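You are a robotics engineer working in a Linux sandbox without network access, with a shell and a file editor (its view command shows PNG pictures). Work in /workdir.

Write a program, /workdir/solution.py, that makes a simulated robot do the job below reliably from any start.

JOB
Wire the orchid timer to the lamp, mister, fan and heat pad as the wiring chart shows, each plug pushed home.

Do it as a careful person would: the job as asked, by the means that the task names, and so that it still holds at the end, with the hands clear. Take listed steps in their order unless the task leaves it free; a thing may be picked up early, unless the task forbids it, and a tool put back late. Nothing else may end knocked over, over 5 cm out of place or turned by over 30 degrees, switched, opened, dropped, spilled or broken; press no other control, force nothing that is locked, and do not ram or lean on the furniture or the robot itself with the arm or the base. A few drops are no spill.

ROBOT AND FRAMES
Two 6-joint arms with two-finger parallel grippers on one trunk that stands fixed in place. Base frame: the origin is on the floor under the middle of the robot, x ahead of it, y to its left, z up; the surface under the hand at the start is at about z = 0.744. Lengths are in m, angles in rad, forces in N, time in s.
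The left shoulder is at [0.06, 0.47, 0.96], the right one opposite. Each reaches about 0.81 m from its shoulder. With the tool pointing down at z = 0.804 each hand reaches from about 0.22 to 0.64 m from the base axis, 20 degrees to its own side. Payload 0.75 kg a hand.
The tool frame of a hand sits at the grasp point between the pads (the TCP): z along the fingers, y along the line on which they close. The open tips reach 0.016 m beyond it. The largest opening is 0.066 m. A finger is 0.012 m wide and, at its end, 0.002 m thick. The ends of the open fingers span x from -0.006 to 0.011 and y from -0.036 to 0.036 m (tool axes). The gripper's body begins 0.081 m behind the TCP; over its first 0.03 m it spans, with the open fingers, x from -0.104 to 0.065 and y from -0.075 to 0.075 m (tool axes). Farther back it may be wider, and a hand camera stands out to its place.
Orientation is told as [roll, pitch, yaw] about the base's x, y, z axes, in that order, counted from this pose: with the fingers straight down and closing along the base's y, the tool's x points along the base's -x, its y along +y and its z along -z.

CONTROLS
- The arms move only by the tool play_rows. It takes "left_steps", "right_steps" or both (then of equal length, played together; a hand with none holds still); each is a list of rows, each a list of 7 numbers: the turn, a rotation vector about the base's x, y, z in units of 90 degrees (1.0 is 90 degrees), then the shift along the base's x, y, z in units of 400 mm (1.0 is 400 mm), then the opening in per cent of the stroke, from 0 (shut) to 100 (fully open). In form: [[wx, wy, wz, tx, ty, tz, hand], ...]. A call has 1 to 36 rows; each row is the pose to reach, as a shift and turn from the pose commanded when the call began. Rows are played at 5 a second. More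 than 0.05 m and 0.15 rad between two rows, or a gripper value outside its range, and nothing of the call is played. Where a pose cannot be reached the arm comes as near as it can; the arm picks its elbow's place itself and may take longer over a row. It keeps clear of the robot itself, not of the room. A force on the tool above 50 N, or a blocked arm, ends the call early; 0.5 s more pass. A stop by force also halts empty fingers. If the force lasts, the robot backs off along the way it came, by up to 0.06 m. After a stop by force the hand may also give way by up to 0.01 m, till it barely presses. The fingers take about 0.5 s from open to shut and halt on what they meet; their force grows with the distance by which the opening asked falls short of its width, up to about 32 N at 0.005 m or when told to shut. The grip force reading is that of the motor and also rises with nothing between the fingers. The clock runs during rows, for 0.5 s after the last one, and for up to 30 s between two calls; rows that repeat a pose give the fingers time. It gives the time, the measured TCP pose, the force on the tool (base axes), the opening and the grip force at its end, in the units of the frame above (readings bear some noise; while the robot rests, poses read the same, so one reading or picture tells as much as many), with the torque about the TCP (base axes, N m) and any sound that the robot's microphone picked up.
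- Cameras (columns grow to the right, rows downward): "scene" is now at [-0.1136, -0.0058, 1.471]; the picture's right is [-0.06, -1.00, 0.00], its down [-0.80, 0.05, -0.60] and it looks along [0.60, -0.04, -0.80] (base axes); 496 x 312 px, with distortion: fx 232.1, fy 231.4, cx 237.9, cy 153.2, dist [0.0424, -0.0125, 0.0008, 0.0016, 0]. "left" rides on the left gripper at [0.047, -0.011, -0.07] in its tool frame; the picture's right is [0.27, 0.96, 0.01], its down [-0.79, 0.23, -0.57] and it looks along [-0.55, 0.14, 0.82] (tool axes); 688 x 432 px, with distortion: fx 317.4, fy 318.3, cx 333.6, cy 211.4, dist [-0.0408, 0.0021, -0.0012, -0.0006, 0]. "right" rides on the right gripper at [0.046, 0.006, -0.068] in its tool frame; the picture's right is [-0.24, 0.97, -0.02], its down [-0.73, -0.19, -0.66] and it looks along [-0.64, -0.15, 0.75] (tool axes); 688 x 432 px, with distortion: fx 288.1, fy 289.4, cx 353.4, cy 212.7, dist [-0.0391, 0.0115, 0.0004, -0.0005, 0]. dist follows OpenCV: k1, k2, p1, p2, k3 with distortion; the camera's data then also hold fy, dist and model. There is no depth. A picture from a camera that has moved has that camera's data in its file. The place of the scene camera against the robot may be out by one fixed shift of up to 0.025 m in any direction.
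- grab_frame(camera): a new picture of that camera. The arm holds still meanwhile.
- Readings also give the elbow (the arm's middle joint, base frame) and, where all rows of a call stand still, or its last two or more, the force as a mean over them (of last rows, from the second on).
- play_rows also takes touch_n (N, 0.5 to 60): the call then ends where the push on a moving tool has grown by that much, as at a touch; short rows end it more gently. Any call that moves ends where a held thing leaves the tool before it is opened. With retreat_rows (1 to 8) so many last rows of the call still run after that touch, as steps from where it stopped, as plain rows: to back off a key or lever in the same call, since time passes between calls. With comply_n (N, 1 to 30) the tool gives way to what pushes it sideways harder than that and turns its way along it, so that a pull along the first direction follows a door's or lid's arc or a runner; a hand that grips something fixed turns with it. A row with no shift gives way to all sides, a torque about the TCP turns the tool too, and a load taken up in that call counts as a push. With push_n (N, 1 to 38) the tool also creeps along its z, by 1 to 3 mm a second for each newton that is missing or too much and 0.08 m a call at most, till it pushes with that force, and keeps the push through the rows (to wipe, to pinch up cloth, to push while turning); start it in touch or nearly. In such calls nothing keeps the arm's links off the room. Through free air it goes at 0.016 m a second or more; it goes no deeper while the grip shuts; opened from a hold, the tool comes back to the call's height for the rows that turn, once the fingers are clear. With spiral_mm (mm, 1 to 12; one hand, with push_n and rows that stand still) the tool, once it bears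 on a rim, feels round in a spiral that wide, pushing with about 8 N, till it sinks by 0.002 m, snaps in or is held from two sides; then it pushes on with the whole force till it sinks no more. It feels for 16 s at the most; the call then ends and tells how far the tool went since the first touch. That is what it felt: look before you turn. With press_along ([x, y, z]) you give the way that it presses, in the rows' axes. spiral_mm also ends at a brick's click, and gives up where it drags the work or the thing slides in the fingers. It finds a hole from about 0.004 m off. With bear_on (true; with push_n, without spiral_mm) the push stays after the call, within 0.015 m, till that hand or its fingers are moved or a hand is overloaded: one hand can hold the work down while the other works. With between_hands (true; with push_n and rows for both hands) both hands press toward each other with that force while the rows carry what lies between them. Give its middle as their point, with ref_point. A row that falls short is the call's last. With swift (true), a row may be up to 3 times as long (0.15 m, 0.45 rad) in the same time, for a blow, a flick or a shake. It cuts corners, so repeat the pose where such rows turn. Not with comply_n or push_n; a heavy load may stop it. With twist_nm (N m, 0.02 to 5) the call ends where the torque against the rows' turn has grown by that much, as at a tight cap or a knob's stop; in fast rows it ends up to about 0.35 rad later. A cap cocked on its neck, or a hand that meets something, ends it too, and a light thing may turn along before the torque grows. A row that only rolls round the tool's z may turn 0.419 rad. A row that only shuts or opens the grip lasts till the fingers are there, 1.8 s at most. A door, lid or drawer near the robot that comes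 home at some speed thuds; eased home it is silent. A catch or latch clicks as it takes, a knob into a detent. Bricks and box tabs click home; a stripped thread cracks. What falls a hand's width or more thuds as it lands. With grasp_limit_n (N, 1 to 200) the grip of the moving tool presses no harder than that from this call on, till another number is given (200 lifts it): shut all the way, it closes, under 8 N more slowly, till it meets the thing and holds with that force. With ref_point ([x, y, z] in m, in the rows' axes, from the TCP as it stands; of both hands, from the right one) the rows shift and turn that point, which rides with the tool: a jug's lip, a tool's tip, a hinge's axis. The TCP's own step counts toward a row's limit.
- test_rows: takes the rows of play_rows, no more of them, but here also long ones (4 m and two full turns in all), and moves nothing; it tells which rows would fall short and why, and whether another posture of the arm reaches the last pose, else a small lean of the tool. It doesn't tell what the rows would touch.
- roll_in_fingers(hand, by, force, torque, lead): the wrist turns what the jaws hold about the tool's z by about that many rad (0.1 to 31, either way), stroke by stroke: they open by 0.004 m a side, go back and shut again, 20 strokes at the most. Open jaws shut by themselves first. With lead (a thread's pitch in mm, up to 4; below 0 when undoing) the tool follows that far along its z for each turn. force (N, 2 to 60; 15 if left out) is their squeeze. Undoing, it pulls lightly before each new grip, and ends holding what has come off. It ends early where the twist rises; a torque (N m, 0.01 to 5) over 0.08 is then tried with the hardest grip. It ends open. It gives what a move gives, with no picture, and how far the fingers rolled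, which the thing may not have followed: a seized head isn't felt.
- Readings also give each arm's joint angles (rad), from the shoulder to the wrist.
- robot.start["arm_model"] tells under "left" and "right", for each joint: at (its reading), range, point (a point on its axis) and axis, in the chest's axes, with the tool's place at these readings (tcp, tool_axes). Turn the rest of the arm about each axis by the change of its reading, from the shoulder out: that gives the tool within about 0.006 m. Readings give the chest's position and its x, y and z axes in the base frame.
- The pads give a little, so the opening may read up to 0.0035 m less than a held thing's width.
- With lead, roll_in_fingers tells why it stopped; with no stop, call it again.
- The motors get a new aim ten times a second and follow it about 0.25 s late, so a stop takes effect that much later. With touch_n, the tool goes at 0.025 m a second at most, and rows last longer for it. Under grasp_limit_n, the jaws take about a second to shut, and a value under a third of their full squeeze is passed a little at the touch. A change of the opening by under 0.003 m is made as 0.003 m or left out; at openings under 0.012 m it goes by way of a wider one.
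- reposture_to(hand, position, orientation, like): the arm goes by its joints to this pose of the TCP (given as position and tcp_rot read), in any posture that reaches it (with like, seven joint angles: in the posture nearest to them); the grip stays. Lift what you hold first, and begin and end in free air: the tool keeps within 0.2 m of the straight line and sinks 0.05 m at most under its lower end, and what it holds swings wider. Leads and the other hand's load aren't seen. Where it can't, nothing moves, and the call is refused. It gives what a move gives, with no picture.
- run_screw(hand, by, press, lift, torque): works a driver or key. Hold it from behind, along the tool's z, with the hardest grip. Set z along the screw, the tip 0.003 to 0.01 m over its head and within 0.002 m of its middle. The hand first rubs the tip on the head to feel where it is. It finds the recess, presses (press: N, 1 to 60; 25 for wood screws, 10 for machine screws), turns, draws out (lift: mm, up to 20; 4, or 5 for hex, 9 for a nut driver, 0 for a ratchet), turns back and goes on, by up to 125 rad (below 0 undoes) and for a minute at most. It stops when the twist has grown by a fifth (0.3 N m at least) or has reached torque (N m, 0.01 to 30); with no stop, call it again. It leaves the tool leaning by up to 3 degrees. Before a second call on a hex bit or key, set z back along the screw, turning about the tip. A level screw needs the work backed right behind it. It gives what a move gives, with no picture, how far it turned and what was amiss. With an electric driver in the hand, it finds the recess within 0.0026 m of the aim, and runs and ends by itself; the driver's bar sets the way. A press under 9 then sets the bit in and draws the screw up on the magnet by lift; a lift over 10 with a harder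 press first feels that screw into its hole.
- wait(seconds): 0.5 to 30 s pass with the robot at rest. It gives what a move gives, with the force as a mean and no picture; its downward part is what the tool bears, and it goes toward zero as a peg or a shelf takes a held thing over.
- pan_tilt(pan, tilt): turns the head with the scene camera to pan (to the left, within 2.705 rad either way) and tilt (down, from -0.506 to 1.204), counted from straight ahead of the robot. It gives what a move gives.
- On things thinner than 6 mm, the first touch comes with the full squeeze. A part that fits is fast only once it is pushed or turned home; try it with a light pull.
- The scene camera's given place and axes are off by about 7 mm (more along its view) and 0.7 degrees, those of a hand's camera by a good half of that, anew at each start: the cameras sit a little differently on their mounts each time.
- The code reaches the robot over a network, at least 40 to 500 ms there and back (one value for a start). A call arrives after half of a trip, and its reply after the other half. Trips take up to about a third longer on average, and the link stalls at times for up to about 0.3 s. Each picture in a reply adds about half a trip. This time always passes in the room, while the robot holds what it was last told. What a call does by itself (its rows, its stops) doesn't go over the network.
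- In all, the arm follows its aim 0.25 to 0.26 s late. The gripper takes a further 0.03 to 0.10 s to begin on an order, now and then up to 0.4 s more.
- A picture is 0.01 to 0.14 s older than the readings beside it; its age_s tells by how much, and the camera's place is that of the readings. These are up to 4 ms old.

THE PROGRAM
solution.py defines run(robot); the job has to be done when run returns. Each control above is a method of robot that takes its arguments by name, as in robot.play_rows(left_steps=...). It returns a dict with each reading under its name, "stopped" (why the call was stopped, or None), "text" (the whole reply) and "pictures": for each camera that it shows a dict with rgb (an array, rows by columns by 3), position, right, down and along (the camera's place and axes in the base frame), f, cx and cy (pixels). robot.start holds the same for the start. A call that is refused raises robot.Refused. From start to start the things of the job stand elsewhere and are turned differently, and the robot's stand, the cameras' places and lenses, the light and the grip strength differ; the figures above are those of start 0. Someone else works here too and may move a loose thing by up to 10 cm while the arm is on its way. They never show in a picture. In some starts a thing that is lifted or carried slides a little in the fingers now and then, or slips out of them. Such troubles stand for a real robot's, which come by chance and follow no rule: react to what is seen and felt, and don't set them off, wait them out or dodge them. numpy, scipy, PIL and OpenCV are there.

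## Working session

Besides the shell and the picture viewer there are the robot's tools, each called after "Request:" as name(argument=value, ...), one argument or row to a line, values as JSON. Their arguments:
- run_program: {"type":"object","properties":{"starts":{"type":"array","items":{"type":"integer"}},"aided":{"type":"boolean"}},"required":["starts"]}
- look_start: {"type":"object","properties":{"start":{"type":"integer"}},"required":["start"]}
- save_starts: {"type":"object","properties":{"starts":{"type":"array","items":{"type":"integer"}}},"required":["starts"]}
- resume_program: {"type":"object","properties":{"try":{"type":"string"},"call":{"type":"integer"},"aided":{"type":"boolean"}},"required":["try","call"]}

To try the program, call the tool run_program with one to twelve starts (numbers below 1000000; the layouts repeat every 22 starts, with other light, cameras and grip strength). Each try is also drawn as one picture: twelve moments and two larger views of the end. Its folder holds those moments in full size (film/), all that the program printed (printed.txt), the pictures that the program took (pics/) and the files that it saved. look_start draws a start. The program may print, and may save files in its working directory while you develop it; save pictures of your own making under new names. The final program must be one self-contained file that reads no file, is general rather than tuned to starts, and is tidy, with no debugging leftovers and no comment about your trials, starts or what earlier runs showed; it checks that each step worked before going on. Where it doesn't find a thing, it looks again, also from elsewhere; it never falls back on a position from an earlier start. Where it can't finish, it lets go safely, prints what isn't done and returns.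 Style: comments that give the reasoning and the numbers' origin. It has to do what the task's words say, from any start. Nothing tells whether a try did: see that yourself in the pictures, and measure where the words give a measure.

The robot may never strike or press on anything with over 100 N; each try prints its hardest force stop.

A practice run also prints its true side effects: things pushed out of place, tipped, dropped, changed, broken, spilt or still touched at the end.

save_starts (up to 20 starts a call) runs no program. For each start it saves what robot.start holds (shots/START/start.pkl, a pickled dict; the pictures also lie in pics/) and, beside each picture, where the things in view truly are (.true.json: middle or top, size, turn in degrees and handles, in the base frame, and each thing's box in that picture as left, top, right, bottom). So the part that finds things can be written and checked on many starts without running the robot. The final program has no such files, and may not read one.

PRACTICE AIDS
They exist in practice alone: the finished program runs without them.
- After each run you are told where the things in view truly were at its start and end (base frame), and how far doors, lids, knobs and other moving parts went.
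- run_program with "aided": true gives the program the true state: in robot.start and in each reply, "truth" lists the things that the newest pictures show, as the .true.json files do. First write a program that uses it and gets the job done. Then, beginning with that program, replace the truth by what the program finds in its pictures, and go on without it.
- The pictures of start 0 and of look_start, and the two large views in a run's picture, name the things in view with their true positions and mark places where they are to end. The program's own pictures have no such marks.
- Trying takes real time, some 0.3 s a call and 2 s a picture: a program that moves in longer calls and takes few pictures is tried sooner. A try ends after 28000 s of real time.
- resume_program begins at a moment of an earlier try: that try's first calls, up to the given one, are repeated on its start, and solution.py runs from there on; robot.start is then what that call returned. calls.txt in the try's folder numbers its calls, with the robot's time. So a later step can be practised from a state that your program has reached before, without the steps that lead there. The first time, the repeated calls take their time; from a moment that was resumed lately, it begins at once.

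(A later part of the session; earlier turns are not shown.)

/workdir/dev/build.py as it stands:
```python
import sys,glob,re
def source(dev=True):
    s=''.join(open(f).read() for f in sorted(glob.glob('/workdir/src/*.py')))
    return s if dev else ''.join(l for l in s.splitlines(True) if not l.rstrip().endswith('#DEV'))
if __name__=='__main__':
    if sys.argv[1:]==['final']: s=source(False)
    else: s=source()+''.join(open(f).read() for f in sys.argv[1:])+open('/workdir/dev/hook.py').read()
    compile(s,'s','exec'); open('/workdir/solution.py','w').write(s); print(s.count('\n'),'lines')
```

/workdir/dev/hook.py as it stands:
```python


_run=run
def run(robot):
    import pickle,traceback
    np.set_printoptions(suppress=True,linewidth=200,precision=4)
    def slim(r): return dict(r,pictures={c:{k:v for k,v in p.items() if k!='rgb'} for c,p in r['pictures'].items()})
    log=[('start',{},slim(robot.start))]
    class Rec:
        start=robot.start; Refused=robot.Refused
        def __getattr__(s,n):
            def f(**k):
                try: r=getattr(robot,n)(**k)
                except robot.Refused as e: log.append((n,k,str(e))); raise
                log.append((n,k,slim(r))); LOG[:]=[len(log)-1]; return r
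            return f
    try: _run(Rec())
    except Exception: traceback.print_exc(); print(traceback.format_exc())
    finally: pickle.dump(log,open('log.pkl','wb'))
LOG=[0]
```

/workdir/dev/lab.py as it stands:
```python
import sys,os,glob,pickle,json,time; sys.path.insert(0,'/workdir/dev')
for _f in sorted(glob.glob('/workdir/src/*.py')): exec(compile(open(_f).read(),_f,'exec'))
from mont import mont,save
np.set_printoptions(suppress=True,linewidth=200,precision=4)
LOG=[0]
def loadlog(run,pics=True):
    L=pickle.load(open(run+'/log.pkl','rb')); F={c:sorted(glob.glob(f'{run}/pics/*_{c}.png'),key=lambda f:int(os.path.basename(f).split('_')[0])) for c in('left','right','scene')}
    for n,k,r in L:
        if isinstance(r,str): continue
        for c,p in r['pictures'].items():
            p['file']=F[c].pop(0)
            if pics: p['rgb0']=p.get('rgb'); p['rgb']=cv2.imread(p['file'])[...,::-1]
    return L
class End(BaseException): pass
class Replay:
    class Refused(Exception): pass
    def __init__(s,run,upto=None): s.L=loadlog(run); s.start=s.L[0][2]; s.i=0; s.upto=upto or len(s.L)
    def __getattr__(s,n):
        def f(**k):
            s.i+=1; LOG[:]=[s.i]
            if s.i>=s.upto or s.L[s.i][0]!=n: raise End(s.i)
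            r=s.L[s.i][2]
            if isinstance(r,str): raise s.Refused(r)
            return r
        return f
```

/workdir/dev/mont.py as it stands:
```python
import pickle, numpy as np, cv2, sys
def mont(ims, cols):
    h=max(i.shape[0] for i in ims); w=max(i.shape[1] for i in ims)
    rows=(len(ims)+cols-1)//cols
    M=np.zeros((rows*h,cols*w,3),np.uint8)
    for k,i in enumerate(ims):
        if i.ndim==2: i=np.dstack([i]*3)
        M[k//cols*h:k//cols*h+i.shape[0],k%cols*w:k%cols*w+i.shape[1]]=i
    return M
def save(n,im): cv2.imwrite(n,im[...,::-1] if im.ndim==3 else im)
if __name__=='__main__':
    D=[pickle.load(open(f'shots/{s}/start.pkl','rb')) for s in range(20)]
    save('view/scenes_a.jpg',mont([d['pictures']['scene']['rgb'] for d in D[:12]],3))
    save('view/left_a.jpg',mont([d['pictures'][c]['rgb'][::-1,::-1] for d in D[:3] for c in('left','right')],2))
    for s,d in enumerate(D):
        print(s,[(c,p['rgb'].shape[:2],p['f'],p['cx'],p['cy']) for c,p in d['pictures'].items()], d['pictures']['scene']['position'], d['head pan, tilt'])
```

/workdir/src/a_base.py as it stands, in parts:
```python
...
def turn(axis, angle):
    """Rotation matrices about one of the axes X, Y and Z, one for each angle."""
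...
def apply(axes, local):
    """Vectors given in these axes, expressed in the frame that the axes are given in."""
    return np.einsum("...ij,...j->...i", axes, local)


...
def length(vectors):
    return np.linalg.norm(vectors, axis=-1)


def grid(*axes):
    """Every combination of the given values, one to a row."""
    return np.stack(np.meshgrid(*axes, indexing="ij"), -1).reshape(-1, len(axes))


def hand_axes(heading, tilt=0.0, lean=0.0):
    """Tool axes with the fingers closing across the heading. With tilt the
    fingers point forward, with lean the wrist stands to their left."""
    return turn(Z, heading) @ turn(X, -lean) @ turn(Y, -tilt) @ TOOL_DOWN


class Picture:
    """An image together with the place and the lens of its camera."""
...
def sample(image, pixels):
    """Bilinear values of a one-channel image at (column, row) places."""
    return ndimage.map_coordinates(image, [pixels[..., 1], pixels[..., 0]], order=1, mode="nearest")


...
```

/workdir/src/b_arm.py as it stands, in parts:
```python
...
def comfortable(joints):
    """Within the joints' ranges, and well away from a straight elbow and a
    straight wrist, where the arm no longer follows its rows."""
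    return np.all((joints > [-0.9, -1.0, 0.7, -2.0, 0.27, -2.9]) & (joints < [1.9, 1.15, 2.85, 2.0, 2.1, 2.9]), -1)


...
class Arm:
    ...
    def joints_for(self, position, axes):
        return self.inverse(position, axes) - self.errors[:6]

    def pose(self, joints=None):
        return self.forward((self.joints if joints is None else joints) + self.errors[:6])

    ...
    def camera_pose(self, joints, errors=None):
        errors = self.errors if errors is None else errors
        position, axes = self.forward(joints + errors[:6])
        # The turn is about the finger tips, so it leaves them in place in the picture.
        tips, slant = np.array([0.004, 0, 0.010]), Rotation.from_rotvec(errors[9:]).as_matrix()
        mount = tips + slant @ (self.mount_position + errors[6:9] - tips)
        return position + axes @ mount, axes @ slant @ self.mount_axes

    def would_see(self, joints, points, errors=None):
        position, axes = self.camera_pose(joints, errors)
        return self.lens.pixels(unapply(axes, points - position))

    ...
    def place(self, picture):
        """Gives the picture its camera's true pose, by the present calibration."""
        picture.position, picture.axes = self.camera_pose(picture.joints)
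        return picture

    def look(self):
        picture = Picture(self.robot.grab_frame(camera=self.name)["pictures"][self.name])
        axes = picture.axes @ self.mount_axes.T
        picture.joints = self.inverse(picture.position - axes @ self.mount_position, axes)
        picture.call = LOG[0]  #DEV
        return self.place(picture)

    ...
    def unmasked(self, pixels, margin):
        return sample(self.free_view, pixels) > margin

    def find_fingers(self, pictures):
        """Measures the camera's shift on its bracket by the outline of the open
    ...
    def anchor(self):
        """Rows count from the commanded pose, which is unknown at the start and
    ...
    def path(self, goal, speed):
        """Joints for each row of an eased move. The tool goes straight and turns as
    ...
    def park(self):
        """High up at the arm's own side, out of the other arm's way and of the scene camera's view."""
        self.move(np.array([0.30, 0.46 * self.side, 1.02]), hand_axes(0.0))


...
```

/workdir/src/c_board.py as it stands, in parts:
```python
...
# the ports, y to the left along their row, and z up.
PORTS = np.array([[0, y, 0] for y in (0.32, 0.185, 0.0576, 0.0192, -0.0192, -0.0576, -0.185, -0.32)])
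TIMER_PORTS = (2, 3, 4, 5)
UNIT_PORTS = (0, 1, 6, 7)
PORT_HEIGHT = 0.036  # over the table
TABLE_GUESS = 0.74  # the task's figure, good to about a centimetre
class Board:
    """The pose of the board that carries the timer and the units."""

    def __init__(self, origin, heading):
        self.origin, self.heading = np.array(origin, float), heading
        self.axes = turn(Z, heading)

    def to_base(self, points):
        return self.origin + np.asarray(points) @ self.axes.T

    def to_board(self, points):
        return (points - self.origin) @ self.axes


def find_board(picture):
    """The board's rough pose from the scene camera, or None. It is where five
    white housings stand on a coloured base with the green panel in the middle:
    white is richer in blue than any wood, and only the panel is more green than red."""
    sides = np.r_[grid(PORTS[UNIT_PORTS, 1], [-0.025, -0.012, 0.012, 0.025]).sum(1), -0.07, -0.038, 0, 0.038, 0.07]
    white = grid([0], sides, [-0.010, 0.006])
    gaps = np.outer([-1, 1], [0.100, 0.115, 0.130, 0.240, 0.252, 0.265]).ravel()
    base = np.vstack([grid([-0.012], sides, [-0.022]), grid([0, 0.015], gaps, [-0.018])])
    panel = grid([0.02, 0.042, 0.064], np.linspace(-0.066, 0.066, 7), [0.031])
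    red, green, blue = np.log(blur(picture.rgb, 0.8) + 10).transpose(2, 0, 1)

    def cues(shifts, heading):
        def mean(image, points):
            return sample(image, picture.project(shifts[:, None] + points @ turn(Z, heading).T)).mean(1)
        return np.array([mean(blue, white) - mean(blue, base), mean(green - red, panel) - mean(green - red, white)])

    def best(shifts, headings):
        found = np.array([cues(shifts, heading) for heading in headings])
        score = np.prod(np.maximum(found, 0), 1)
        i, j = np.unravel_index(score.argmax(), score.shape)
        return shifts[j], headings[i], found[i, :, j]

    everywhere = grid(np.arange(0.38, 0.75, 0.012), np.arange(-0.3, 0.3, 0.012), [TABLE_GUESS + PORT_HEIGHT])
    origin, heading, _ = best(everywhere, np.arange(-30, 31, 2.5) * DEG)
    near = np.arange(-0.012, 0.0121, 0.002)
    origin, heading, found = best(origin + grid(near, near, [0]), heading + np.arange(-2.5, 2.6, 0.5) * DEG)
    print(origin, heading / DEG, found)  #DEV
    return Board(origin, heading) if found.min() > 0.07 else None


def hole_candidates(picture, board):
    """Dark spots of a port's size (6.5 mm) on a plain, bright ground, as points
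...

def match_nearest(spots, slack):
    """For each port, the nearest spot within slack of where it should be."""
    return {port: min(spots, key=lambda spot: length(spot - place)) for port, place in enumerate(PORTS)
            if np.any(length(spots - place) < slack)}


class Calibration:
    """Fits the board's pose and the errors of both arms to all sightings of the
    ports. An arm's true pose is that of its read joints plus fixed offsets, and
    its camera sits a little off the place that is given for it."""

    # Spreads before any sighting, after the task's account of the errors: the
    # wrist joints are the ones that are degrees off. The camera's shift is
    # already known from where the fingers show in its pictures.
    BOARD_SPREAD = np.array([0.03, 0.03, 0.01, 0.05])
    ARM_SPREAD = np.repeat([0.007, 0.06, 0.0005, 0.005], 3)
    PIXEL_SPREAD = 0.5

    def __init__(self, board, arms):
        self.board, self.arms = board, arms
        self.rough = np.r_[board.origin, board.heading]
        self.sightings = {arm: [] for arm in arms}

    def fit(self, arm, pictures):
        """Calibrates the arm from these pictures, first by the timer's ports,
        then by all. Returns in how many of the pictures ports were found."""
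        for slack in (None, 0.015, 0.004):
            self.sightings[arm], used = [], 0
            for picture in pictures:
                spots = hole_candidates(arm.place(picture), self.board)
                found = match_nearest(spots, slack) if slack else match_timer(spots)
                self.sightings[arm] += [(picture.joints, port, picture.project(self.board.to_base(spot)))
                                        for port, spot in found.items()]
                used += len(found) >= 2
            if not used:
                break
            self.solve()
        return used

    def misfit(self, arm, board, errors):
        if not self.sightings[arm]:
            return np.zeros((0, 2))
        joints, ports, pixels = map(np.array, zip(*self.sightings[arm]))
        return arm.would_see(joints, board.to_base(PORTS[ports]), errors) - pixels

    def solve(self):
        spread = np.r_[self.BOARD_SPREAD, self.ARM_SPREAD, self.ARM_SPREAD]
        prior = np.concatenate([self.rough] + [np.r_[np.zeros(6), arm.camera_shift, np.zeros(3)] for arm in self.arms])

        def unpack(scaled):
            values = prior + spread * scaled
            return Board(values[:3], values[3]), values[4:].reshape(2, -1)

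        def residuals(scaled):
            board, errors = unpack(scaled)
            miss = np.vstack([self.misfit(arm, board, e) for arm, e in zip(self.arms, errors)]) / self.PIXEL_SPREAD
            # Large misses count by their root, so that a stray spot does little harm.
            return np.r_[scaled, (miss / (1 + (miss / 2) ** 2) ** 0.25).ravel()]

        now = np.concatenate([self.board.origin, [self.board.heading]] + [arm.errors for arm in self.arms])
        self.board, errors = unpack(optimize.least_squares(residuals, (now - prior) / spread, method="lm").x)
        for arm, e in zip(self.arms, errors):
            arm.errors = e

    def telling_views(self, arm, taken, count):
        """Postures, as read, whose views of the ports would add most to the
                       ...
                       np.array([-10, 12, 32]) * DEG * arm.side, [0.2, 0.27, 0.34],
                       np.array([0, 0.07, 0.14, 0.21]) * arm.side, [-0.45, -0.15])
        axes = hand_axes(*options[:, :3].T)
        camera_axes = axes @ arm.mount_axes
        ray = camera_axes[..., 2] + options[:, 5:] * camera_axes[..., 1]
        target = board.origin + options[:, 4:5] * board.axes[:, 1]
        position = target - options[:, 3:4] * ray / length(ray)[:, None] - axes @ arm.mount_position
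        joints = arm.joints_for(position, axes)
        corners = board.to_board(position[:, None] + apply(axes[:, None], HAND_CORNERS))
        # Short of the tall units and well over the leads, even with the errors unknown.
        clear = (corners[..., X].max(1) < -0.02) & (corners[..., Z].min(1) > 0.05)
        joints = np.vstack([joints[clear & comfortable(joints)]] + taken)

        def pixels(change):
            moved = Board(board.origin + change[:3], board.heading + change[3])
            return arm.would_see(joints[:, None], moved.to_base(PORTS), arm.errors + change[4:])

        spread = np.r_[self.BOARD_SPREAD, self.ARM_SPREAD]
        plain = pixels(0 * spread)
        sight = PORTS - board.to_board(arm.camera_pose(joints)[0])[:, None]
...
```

```bash
cd /workdir && python3 - <<'E'
s=open('src/c_board.py').read()
s=s.replace('''PORTS = np.array([[0, y, 0] for y in (0.32, 0.185, 0.0576, 0.0192, -0.0192, -0.0576, -0.185, -0.32)])''','''PORTS = np.array([[0.0015, 0.32, 0], [0, 0.185, 0], [0, 0.0576, 0], [0, 0.0192, 0],
                  [0, -0.0192, 0], [0, -0.0576, 0], [0, -0.185, 0], [0.0015, -0.32, 0]])''')
s=s.replace('''        return (points - self.origin) @ self.axes
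''','''        return (points - self.origin) @ self.axes

    def well_clear(self, position, axes):
        """Whether the whole hand is well above the leads, and either short of the
        units or higher than the lamp, the tallest of them (0.225 over the ports)."""
        corners = self.to_board(position[..., None, :] + apply(axes[..., None, :, :], HAND_CORNERS))
        lowest = corners[..., Z].min(-1)
        return (lowest > 0.05) & ((corners[..., X].max(-1) < -0.02) | (lowest > 0.255))
''')
s=s.replace('''        corners = board.to_board(position[:, None] + apply(axes[:, None], HAND_CORNERS))
        # Short of the tall units and well over the leads, even with the errors unknown.
        clear = (corners[..., X].max(1) < -0.02) & (corners[..., Z].min(1) > 0.05)
        joints = np.vstack([joints[clear & comfortable(joints)]] + taken)''','''        joints = np.vstack([joints[board.well_clear(position, axes) & comfortable(joints)]] + taken)''')
open('src/c_board.py','w').write(s)
E
cat > src/d_leads.py <<'E'

# ---------------------------------------------------------------- the leads

def view_quality(arm, joints, points):
    """How well views show points of the table: 1 from straight above, falling
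    to 0 at 50 degrees aslant, and 0 behind the fingers."""
    sight = arm.camera_pose(joints)[0] - points
    steepness = np.maximum(1 - length(sight[..., :2]) / sight[..., Z] / np.tan(50 * DEG), 0)
    return steepness * arm.unmasked(arm.would_see(joints, points), 6)


def survey_views(arms, board):
    """Few views from above that together show the table before the board, as (arm, joints)."""
    cells = board.to_base(grid(np.arange(-0.36, -0.015, 0.02), np.arange(-0.48, 0.49, 0.02), [-PORT_HEIGHT]))
    views, qualities = [], []
    for arm in arms:
        options = grid(np.array([-60, -30, 0, 30, 60]) * DEG, np.array([-30, -15, 0]) * DEG,
                       np.array([0, 15, 30]) * DEG * arm.side, [0.24, 0.32, 0.40],
                       np.arange(-0.05, 0.5, 0.1) * arm.side, [board.origin[Z] + 0.31])
        axes = hand_axes(*options[:, :3].T)
        position = options[:, 3:] - axes @ arm.mount_position
        joints = arm.joints_for(position, axes)
        joints = joints[comfortable(joints) & board.well_clear(position, axes)]
        views += [(arm, posture) for posture in joints]
        qualities.append(np.minimum(view_quality(arm, joints[:, None], cells) / 0.3, 1))
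    qualities = np.vstack(qualities)
    chosen, covered = [], np.zeros(len(cells))
    while True:
        gains = np.maximum(qualities - covered, 0).sum(1)
        if gains.max() < 3:
            return [views[i] for i in sorted(chosen)]
        chosen.append(gains.argmax())
        covered = np.maximum(covered, qualities[chosen[-1]])


def chart_view(arm, board):
    """The posture that has the place behind the timer, where the chart stands, farthest from the fingers."""
    options = grid(np.arange(-45, 46, 7.5) * DEG + board.heading, np.arange(20, 61, 5) * DEG, np.arange(-30, 31, 15) * DEG,
                   [-0.2, -0.12], np.array([0, 0.08, 0.16]) * arm.side, [0.17, 0.27])
    axes, position = hand_axes(*options[:, :3].T), board.to_base(options[:, 3:])
    joints = arm.joints_for(position, axes)
    joints = joints[comfortable(joints) & board.well_clear(position, axes)]
    diagram = board.to_base(grid([0.23], np.linspace(-0.22, 0.22, 9), [-0.03, 0.11]))
    return joints[sample(arm.free_view, arm.would_see(joints[:, None], diagram)).min(1).argmax()]

E
cat > dev/t5.py <<'E'
def run(robot):
    import pickle
    arms=[Arm(robot,n) for n in('left','right')]
    for arm in arms: arm.anchor(); arm.park()
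    cal=Calibration(find_board(Picture(robot.grab_frame(camera='scene')['pictures']['scene'])),arms); out={'cal':{},'survey':[],'chart':[]}
    for arm in arms:
        P=[]
        for k in range(4):
            for q in cal.telling_views(arm,[p.joints for p in P],3): arm.go(q); P.append(arm.look())
            arm.find_fingers(P); n=cal.fit(arm,P)
            if n>=5: break
        print(arm.name,n,len(P),(arm.errors*1e3).round(),np.percentile(length(cal.misfit(arm,cal.board,arm.errors)),[50,100]).round(2),round(arm.glare,2)); out['cal'][arm.name]=[p.call for p in P]
        arm.go(chart_view(arm,cal.board)); out['chart'].append((arm.name,arm.look().call)); arm.park()
    V=survey_views(arms,cal.board); print(len(V),cal.board.origin,cal.board.heading/DEG)
    for arm in arms:
        for a,q in V:
            if a is arm: arm.go(q); out['survey'].append((arm.name,arm.look().call))
        arm.park()
    out['moves']=MOVES; pickle.dump(out,open('out.pkl','wb'))
E
python3 dev/build.py dev/t5.py; python3 - <<'E'
exec(open('dev/lab.py').read())
for s in(0,3,6,8,9):
    class R: start=pickle.load(open(f'shots/{s}/start.pkl','rb'))
    arms=[Arm(R,n) for n in('left','right')]; b=find_board(Picture(R.start['pictures']['scene'])); t=time.time(); V=survey_views(arms,b); print([a.name for a,q in V],time.time()-t); cal=Calibration(b,arms)
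    for a in arms:
        Q=[a.joints_for(np.array([0.30, 0.46 * a.side, 1.02]), hand_axes(0.0))]; Q=Q+cal.telling_views(a,[],6)+[chart_view(a,b)]+Q+[q for x,q in V if x is a]+Q; o=[]
        for q in Q:
            P=a.path(q,.16); o.append((len(P),int((~b.well_clear(*a.pose(P))).sum()))); a.joints=q
        print(o)
E
```

```text
623 lines
[ 0.538 -0.144  0.776] -5.5 [0.8479 0.2624]
['left', 'right', 'right', 'right', 'right'] 0.2341020107269287
[(21, 0), (24, 0), (9, 0), (6, 0), (20, 0), (20, 0), (12, 0), (11, 0), (22, 0), (16, 0), (16, 0)]
[(11, 0), (13, 0), (12, 0), (9, 0), (13, 0), (21, 0), (20, 0), (22, 0), (16, 0), (27, 0), (27, 0), (8, 0), (15, 0), (16, 0)]
[0.534 0.168 0.776] 13.5 [0.5193 0.242 ]
['left', 'left', 'left', 'right'] 0.21749520301818848
[(8, 0), (14, 0), (6, 0), (9, 0), (15, 0), (13, 0), (12, 0), (15, 0), (17, 0), (17, 1), (8, 0), (11, 0), (17, 0)]
[(23, 0), (24, 0), (11, 0), (14, 0), (16, 0), (9, 0), (13, 0), (21, 0), (22, 0), (13, 0), (13, 0)]
[ 0.54  -0.192  0.776] -14.0 [0.9265 0.2269]
['left', 'left', 'left', 'right', 'right'] 0.19789934158325195
[(20, 0), (24, 0), (12, 0), (11, 0), (8, 0), (9, 0), (15, 0), (9, 0), (26, 0), (22, 0), (12, 0), (9, 0), (15, 0)]
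[(10, 7), (11, 0), (16, 10), (28, 11), (21, 0), (9, 0), (15, 0), (20, 0), (14, 0), (16, 0), (15, 0), (8, 0)]
[0.516 0.01  0.776] -0.4999999999999999 [0.7823 0.2364]
['left', 'left', 'left', 'right', 'right'] 0.1579437255859375
[(14, 0), (22, 0), (16, 0), (8, 0), (9, 0), (16, 0), (13, 0), (15, 0), (21, 0), (17, 0), (24, 0), (21, 0), (25, 0)]
[(19, 0), (18, 0), (9, 2), (21, 0), (16, 0), (8, 0), (9, 0), (16, 0), (20, 0), (15, 0), (22, 0), (17, 0)]
[0.484 0.04  0.776] 8.0 [0.6384 0.2552]
['left', 'left', 'right', 'right'] 0.12391042709350586
[(15, 15), (20, 8), (16, 0), (12, 0), (8, 0), (8, 0), (12, 2), (16, 0), (23, 4), (15, 10), (19, 0), (20, 5)]
[(18, 0), (19, 0), (10, 0), (22, 0), (16, 0), (15, 0), (12, 0), (15, 0), (20, 0), (16, 0), (7, 0), (17, 0)]
```

```bash
cd /workdir && sed -i 's/np.array(\[0.30, 0.46 \* self.side, 1.02\])/np.array([0.26, 0.44 * self.side, 1.07])/' src/b_arm.py && python3 dev/build.py dev/t5.py
```

```text
623 lines
```

Request:
run_program(
  starts=[8,1,9],
  aided=true,
)

```text
start 8: the program ran to its end; ended at 92 s after 47 calls; force stops 0; side effects: none; picture: runs/009_start8/film.png
truly, at the start (base frame, m): black lead middle [0.363, 0.348, 0.738]; barrel plug middle [0.488, 0.296, 0.742], turned 33.0 degrees; barrel plug middle [0.338, 0.207, 0.742], turned 20.0 degrees; black lead middle [0.337, 0.037, 0.738]; barrel plug middle [0.378, 0.14, 0.742], turned 140.0 degrees; barrel plug middle [0.456, 0.086, 0.742], turned 95.0 degrees; black lead middle [0.31, -0.053, 0.739]; barrel plug middle [0.397, 0.038, 0.742], turned 116.0 degrees; barrel plug middle [0.443, -0.085, 0.742], turned 91.0 degrees; black lead middle [0.271, -0.196, 0.738]; barrel plug middle [0.382, -0.191, 0.742], turned 82.0 degrees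; barrel plug middle [0.383, -0.261, 0.742], turned 70.0 degrees; perch middle [0.393, 0.498, 0.753], turned -56.0 degrees; ant moat middle [0.48, 0.474, 0.744], turned 138.0 degrees
truly, at the end (base frame, m): black lead middle [0.363, 0.348, 0.738]; barrel plug middle [0.488, 0.296, 0.742], turned 33.0 degrees; barrel plug middle [0.338, 0.207, 0.742], turned 20.0 degrees; black lead middle [0.337, 0.037, 0.738]; barrel plug middle [0.378, 0.14, 0.742], turned 140.0 degrees; barrel plug middle [0.456, 0.086, 0.742], turned 95.0 degrees; black lead middle [0.31, -0.053, 0.739]; barrel plug middle [0.397, 0.038, 0.742], turned 116.0 degrees; barrel plug middle [0.443, -0.085, 0.742], turned 91.0 degrees; black lead middle [0.271, -0.196, 0.738]; barrel plug middle [0.382, -0.191, 0.742], turned 82.0 degrees; barrel plug middle [0.383, -0.261, 0.742], turned 70.0 degrees; perch middle [0.364, 0.541, 0.753], turned -56.0 degrees; perch middle [0.393, 0.498, 0.753], turned -56.0 degrees; perch middle [0.335, 0.584, 0.753], turned -56.0 degrees; perch block middle [0.36, 0.57, 0.745], turned -56.0 degrees
[0.516 0.018 0.776] -1.5 [0.767  0.2154]
left 6 6 [  1.   4.  -2.  11.  -7. -37.   1.   3.  -8.  -1.  -3.   0.] [0.68 1.89] 0.97
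right 6 6 [ 23.   5.  -1. -83.   1.  22.  -1.   2.   5.   0.  -3.   0.] [0.7  2.12] 0.44
5 [0.5376 0.0133 0.7685] -0.576877917525352

start 1: the program ran to its end; ended at 105 s after 47 calls; force stops 0; side effects: none; picture: runs/009_start1/film.png
truly, at the start (base frame, m): black lead middle [0.308, 0.165, 0.74]; barrel plug middle [0.379, 0.254, 0.742], turned 124.0 degrees; barrel plug middle [0.436, 0.185, 0.742], turned 99.0 degrees; black lead middle [0.36, 0.115, 0.741]; barrel plug middle [0.448, 0.222, 0.742], turned 124.0 degrees; barrel plug middle [0.483, 0.092, 0.742], turned 104.0 degrees; black lead middle [0.315, -0.094, 0.738]; barrel plug middle [0.397, -0.022, 0.742], turned 124.0 degrees; barrel plug middle [0.437, -0.059, 0.742], turned 118.0 degrees; black lead middle [0.409, -0.131, 0.741]; barrel plug middle [0.528, -0.199, 0.742], turned 49.0 degrees; barrel plug middle [0.449, -0.227, 0.742], turned 53.0 degrees; perch middle [0.377, 0.424, 0.754], turned -71.0 degrees; perch middle [0.36, 0.474, 0.754], turned -71.0 degrees
truly, at the end (base frame, m): black lead middle [0.308, 0.165, 0.74]; barrel plug middle [0.379, 0.254, 0.742], turned 124.0 degrees; barrel plug middle [0.436, 0.185, 0.742], turned 99.0 degrees; black lead middle [0.36, 0.115, 0.741]; barrel plug middle [0.448, 0.222, 0.742], turned 124.0 degrees; barrel plug middle [0.483, 0.092, 0.742], turned 104.0 degrees; black lead middle [0.315, -0.094, 0.738]; barrel plug middle [0.397, -0.022, 0.742], turned 124.0 degrees; barrel plug middle [0.437, -0.059, 0.742], turned 118.0 degrees; black lead middle [0.409, -0.131, 0.741]; barrel plug middle [0.528, -0.199, 0.742], turned 49.0 degrees; barrel plug middle [0.449, -0.227, 0.742], turned 53.0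 degrees; perch middle [0.36, 0.474, 0.754], turned -71.0 degrees; perch middle [0.377, 0.424, 0.754], turned -71.0 degrees; perch middle [0.343, 0.524, 0.754], turned -71.0 degrees; nectar bottle middle [0.458, 0.567, 0.821], turned 70.0 degrees
[0.514 0.03  0.776] 7.499999999999999 [0.5959 0.2138]
left 6 6 [ 0. -5.  2. -5. 22. 38. -4.  2.  5. -2. -1. -0.] [0.88 3.04] -0.01
right 6 6 [-3.  3. -6. 26. 12. 21. -1.  1.  5.  3. -8.  0.] [0.97 3.48] 0.05
5 [0.5316 0.022  0.7701] 7.802200079109944

start 9: the program ran to its end; ended at 98 s after 45 calls; force stops 0; side effects: none; picture: runs/009_start9/film.png
truly, at the start (base frame, m): black lead middle [0.257, 0.296, 0.741]; barrel plug middle [0.336, 0.311, 0.741], turned 77.0 degrees; barrel plug middle [0.383, 0.342, 0.743], turned 101.0 degrees; black lead middle [0.254, 0.087, 0.737]; barrel plug middle [0.358, 0.081, 0.741], turned 44.0 degrees; barrel plug middle [0.35, -0.014, 0.741], turned 59.0 degrees; black lead middle [0.304, -0.102, 0.737]; barrel plug middle [0.404, -0.03, 0.741], turned 107.0 degrees; barrel plug middle [0.427, -0.106, 0.741], turned 107.0 degrees; black lead middle [0.41, -0.357, 0.737]; barrel plug middle [0.38, -0.249, 0.741], turned -169.0 degrees; barrel plug middle [0.429, -0.236, 0.741], turned -158.0 degrees; perch middle [0.3, 0.477, 0.753], turned -82.0 degrees; wiring chart middle [0.722, 0.071, 0.861], turned -82.0 degrees; ant moat middle [0.45, 0.5, 0.743], turned 91.0 degrees; perch middle [0.292, 0.53, 0.753], turned -82.0 degrees
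truly, at the end (base frame, m): black lead middle [0.257, 0.296, 0.741]; barrel plug middle [0.336, 0.311, 0.741], turned 77.0 degrees; barrel plug middle [0.383, 0.342, 0.743], turned 101.0 degrees; black lead middle [0.254, 0.087, 0.737]; barrel plug middle [0.358, 0.081, 0.741], turned 44.0 degrees; barrel plug middle [0.35, -0.014, 0.741], turned 59.0 degrees; black lead middle [0.304, -0.102, 0.737]; barrel plug middle [0.404, -0.03, 0.741], turned 107.0 degrees; barrel plug middle [0.427, -0.106, 0.741], turned 107.0 degrees; black lead middle [0.41, -0.357, 0.737]; barrel plug middle [0.38, -0.249, 0.741], turned -169.0 degrees; barrel plug middle [0.429, -0.236, 0.741], turned -158.0 degrees; perch middle [0.3, 0.477, 0.753], turned -82.0 degrees; perch middle [0.292, 0.53, 0.753], turned -82.0 degrees; nectar bottle middle [0.438, 0.593, 0.819], turned 100.0 degrees; perch middle [0.285, 0.583, 0.753], turned -82.0 degrees
[0.484 0.04  0.776] 7.499999999999999 [0.6244 0.2535]
left 6 6 [ -0.   1.  -1.  -1.  27. -24.   5.  -1.  -4.   0.  -2.  -0.] [0.33 1.34] 0.69
right 6 6 [  47.   12.   -2. -115.  -33.  -15.    3.    0.   -2.    6.   -0.   -1.] [0.7  1.77] 0.16
4 [0.4619 0.035  0.7702] 8.854875113314588
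```

```bash
cd /workdir && python3 - <<'E'
s=open('src/c_board.py').read()
s=s.replace('''    """The pose of the board that carries the timer and the units."""

    def __init__(self, origin, heading):
        self.origin, self.heading = np.array(origin, float), heading
''','''    """The pose and size of the board that carries the timer and the units."""

    def __init__(self, x, y, z, heading, scale=1.0):
        self.values = np.array([x, y, z, heading, scale])
        self.origin, self.heading, self.scale = self.values[:3], heading, scale
''').replace("self.origin + np.asarray(points) @ self.axes.T","self.origin + self.scale * np.asarray(points) @ self.axes.T").replace("(points - self.origin) @ self.axes\n","(points - self.origin) @ self.axes / self.scale\n")
s=s.replace("Board(origin, heading) if","Board(*origin, heading) if").replace("[0.03, 0.03, 0.01, 0.05]","[0.03, 0.03, 0.01, 0.05, 0.04]").replace("np.r_[board.origin, board.heading]","board.values")
s=s.replace("Board(values[:3], values[3]), values[4:]","Board(*values[:5]), values[5:]").replace("[self.board.origin, [self.board.heading]]","[self.board.values]").replace("Board(board.origin + change[:3], board.heading + change[3])","Board(*(board.values + change[:5]))").replace("change[4:]","change[5:]")
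s=s.replace("    print(origin, heading / DEG, found)  #DEV\n","")
open('src/c_board.py','w').write(s)
E
cat >> dev/lab.py <<'E'
def t5(run):
    R=Replay(run); o=pickle.load(open(run+'/out.pkl','rb')); arms=[Arm(R,n) for n in('left','right')]; A={a.name:a for a in arms}
    def look(n,i): R.i=i-1; return A[n].look()
    o['scene']=Picture([r for n,k,r in R.L if k.get('camera')=='scene'][0]['pictures']['scene'])
    cal=Calibration(find_board(o['scene']),arms)
    for a in arms: P=o['cal'][a.name]=[look(a.name,i) for i in o['cal'][a.name]]; a.find_fingers(P); cal.fit(a,P)
    for k in('survey','chart'): o[k]=[(A[n],look(n,i)) for n,i in o[k]]
    T={}
    for n,k,r in R.L:
        for t in r.get('truth',[]):
            if t['name']=='barrel plug' and all(length(np.array(c)-t['centre'])>.006 for c in T): T[tuple(t['centre'])]=t
    o['plugs']=list(T.values())
    return R,arms,cal,o
E
cat > dev/c1.py <<'E'
exec(open('dev/lab.py').read())
AA=[]
for run in sys.argv[1:]:
    R,arms,cal,o=t5(run); t=o['plugs']; print(run[9:],cal.board.values,t and (t[0]['size'],round(cal.board.origin[2]-np.median([p['foot_top_z'][0] for p in t]),4)))
    for arm in arms:
        print('   ',(arm.errors*1e3).round(),np.percentile(length(cal.misfit(arm,cal.board,arm.errors)),[50,100]).round(2),len(cal.sightings[arm]))
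        for p in o['cal'][arm.name]:
            f=match_nearest(hole_candidates(arm.place(p),cal.board),.004); s=PORTS-cal.board.to_board(p.position)
            for k in f: AA.append([k,*(f[k]-PORTS[k])[1:]*1e3,*(s[k,1:]/s[k,0])])
A=np.array(AA)
for k in range(8):
    B=A[A[:,0]==k]; n=len(B); M=np.r_[np.c_[-B[:,3],np.ones(n),np.zeros(n)],np.c_[-B[:,4],np.zeros(n),np.ones(n)]]; y=np.r_[B[:,1],B[:,2]]; x=np.linalg.lstsq(M,y,rcond=None)[0]; print(k,n,x.round(2),(M@x-y).std().round(2),end=' | ')
E
python3 dev/c1.py runs/009*
```

```text
start1 [0.5312 0.0221 0.7698 0.1372 0.9979] ([0.013, 0.013, 0.044], np.float64(0.0348))
    [-2. -0.  1. -6. 23. 37. -4.  3.  5. -0. -1. -0.] [0.88 3.13] 34
    [-2.  5. -7. 25. 12. 22. -1.  1.  5.  1. -9.  0.] [0.98 3.27] 29
start8 [ 0.5375  0.0133  0.7686 -0.01    0.9996] ([0.013, 0.013, 0.044], np.float64(0.0336))
    [ -1.   6.  -4.  11.  -7. -37.   1.   3.  -8.  -1.  -3.   0.] [0.67 1.78] 32
    [ 23.   6.  -2. -83.   1.  22.  -1.   2.   5.   0.  -3.   0.] [0.74 2.09] 35
start9 [0.4619 0.035  0.7697 0.1551 1.0041] ([0.014, 0.014, 0.046], np.float64(0.0357))
    [ -6.  -1.   1.   0.  26. -23.   5.  -1.  -5.  -1.  -1.   0.] [0.35 1.12] 33
    [  47.   11.   -0. -115.  -33.  -15.    3.    0.   -2.    5.    1.   -1.] [0.69 1.92] 31
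0 8 [1.83 0.05 0.09] 0.34 | 1 23 [-0.13  0.15  0.01] 0.47 | 2 33 [ 0.15 -0.98 -0.06] 0.86 | 3 34 [ 0.03 -0.37  0.04] 0.4 | 4 36 [0.03 0.11 0.01] 0.36 | 5 33 [ 0.01  0.74 -0.  ] 0.8 | 6 23 [ 0.23 -0.38 -0.32] 0.61 | 7 4 [ 1.73  0.01 -0.03] 0.14 | 
```

```bash
cd /workdir && cat > dev/c2.py <<'E'
exec(open('dev/lab.py').read())
Calibration.ARM_SPREAD[:3]=.02
for run in sys.argv[1:]:
    R,arms,cal,o=t5(run); S=[list(map(np.array,zip(*cal.sightings[a]))) for a in arms]
    def res(x):
        b=Board(*x[:4]); D=x[4:28].reshape(8,3); r=[x[4:28]/.003]
        for a,(j,p,uv),e in zip(arms,S,x[28:].reshape(2,12)):
            r+=[(a.would_see(j,b.to_base((PORTS+D)[p]),e)-uv).ravel()/.3,(e-np.r_[np.zeros(6),a.camera_shift,0,0,0])/cal.ARM_SPREAD]
        return np.concatenate(r)
    s=optimize.least_squares(res,np.r_[cal.board.values[:4],np.zeros(24),arms[0].errors,arms[1].errors],x_scale=.01); x=s.x
    P=PORTS+x[4:28].reshape(8,3); t=o['plugs']; print(run,x[:4],np.std(s.fun)*.3,t and x[2]+P[2:6,2].mean()-np.median([p['foot_top_z'][0] for p in t])); print(((P-P[2:6].mean(0)).T*1e3).round(1)); print((x[28:].reshape(2,12)*1e3).round())
E
python3 dev/c2.py runs/009*
```

```text
runs/009_start1 [0.5317 0.0217 0.7684 0.1356] 0.1296142438720056 0.03322624810384722
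[[   2.4   -0.3    0.     0.    -0.1    0.     0.1    2.2]
 [ 320.1  185.2   55.5   18.5  -18.5  -55.5 -185.  -319. ]
 [   1.2    0.3    0.     0.     0.1   -0.1   -0.3   -0. ]]
[[-2.  5. -3. -6. 23. 37. -5.  2.  5. -1.  3. -0.]
 [-3.  5. -5. 25. 10. 21. -1.  0.  5. -3. -8.  0.]]
runs/009_start8 [ 0.5368  0.0144  0.7679 -0.0097] 0.1424479778833491 0.03297747748854396
[[   3.2   -0.7   -0.1   -0.     0.     0.1    0.3    2.5]
 [ 320.   184.7   56.2   18.7  -18.7  -56.2 -185.  -319.8]
 [  -0.6    0.1    0.     0.     0.    -0.1   -0.2   -0.2]]
[[ -1.   7.  -4.  12.  -6. -35.   1.   2.  -8.  -2.  -4.   0.]
 [ 26.   7.  -2. -83.   1.  23.  -1.   2.   5.   2.  -2.  -0.]]
runs/009_start9 [0.4614 0.0353 0.7685 0.1568] 0.225697810690989 0.034417311383514226
[[   1.9   -0.2    0.    -0.1    0.    -0.     0.3    1.6]
 [ 321.   185.5   58.5   19.5  -19.5  -58.5 -185.2 -319.8]
 [   0.7    0.9    0.2    0.2   -0.1   -0.3   -1.1    0.1]]
[[  -5.    0.    1.    1.   26.  -22.    5.   -1.   -4.   -4.    0.    0.]
 [  48.   12.    1. -114.  -35.  -14.    3.   -0.   -2.    2.    0.   -0.]]
```

```bash
cd /workdir && python3 - <<'E'
s=open('src/c_board.py').read()
s=s.replace('''PORTS = np.array([[0.0015, 0.32, 0], [0, 0.185, 0], [0, 0.0576, 0], [0, 0.0192, 0],
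                  [0, -0.0192, 0], [0, -0.0576, 0], [0, -0.185, 0], [0.0015, -0.32, 0]])''','''PORTS = grid([0], [0.32, 0.185, 0.057, 0.019, -0.019, -0.057, -0.185, -0.32], [0])''')
s=s.replace('''    """The pose and size of the board that carries the timer and the units."""

    def __init__(self, x, y, z, heading, scale=1.0):
        self.values = np.array([x, y, z, heading, scale])
        self.origin, self.heading, self.scale = self.values[:3], heading, scale
        self.axes = turn(Z, heading)
''','''    """The board that carries the timer and the units: its pose, the timer's size
    against the nominal one, and how far the outer units' faces are set back."""

    def __init__(self, x, y, z, heading, timer_scale=1.0, setback=0.002):
        self.values = np.array([x, y, z, heading, timer_scale, setback])
        self.origin, self.heading, self.axes = self.values[:3], heading, turn(Z, heading)
        self.ports = PORTS.copy()
        self.ports[TIMER_PORTS, Y] *= timer_scale
        self.ports[(0, -1), X] = setback
''').replace("self.scale * np.asarray","np.asarray").replace(" / self.scale\n","\n")
s=s.replace("0.05, 0.04])","0.05, 0.04, 0.002])").replace("values[:5]), values[5:]","values[:6]), values[6:]").replace("change[:5]","change[:6]").replace("change[5:]","change[6:]")
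s=s.replace("def match_nearest(spots, slack)","def match_nearest(spots, ports, slack)").replace("in enumerate(PORTS)","in enumerate(ports)").replace("match_nearest(spots, slack) if","match_nearest(spots, self.board.ports, slack) if")
s=s.replace("to_base(PORTS[ports])","to_base(board.ports[ports])").replace("moved.to_base(PORTS)","moved.to_base(moved.ports)").replace("np.repeat([0.007, 0.06","np.repeat([0.015, 0.06").replace("PIXEL_SPREAD = 0.5","PIXEL_SPREAD = 0.3").replace("PORT_HEIGHT = 0.036","PORT_HEIGHT = 0.035")
open('src/c_board.py','w').write(s)
E
python3 dev/build.py dev/t5.py
```

```text
625 lines
```

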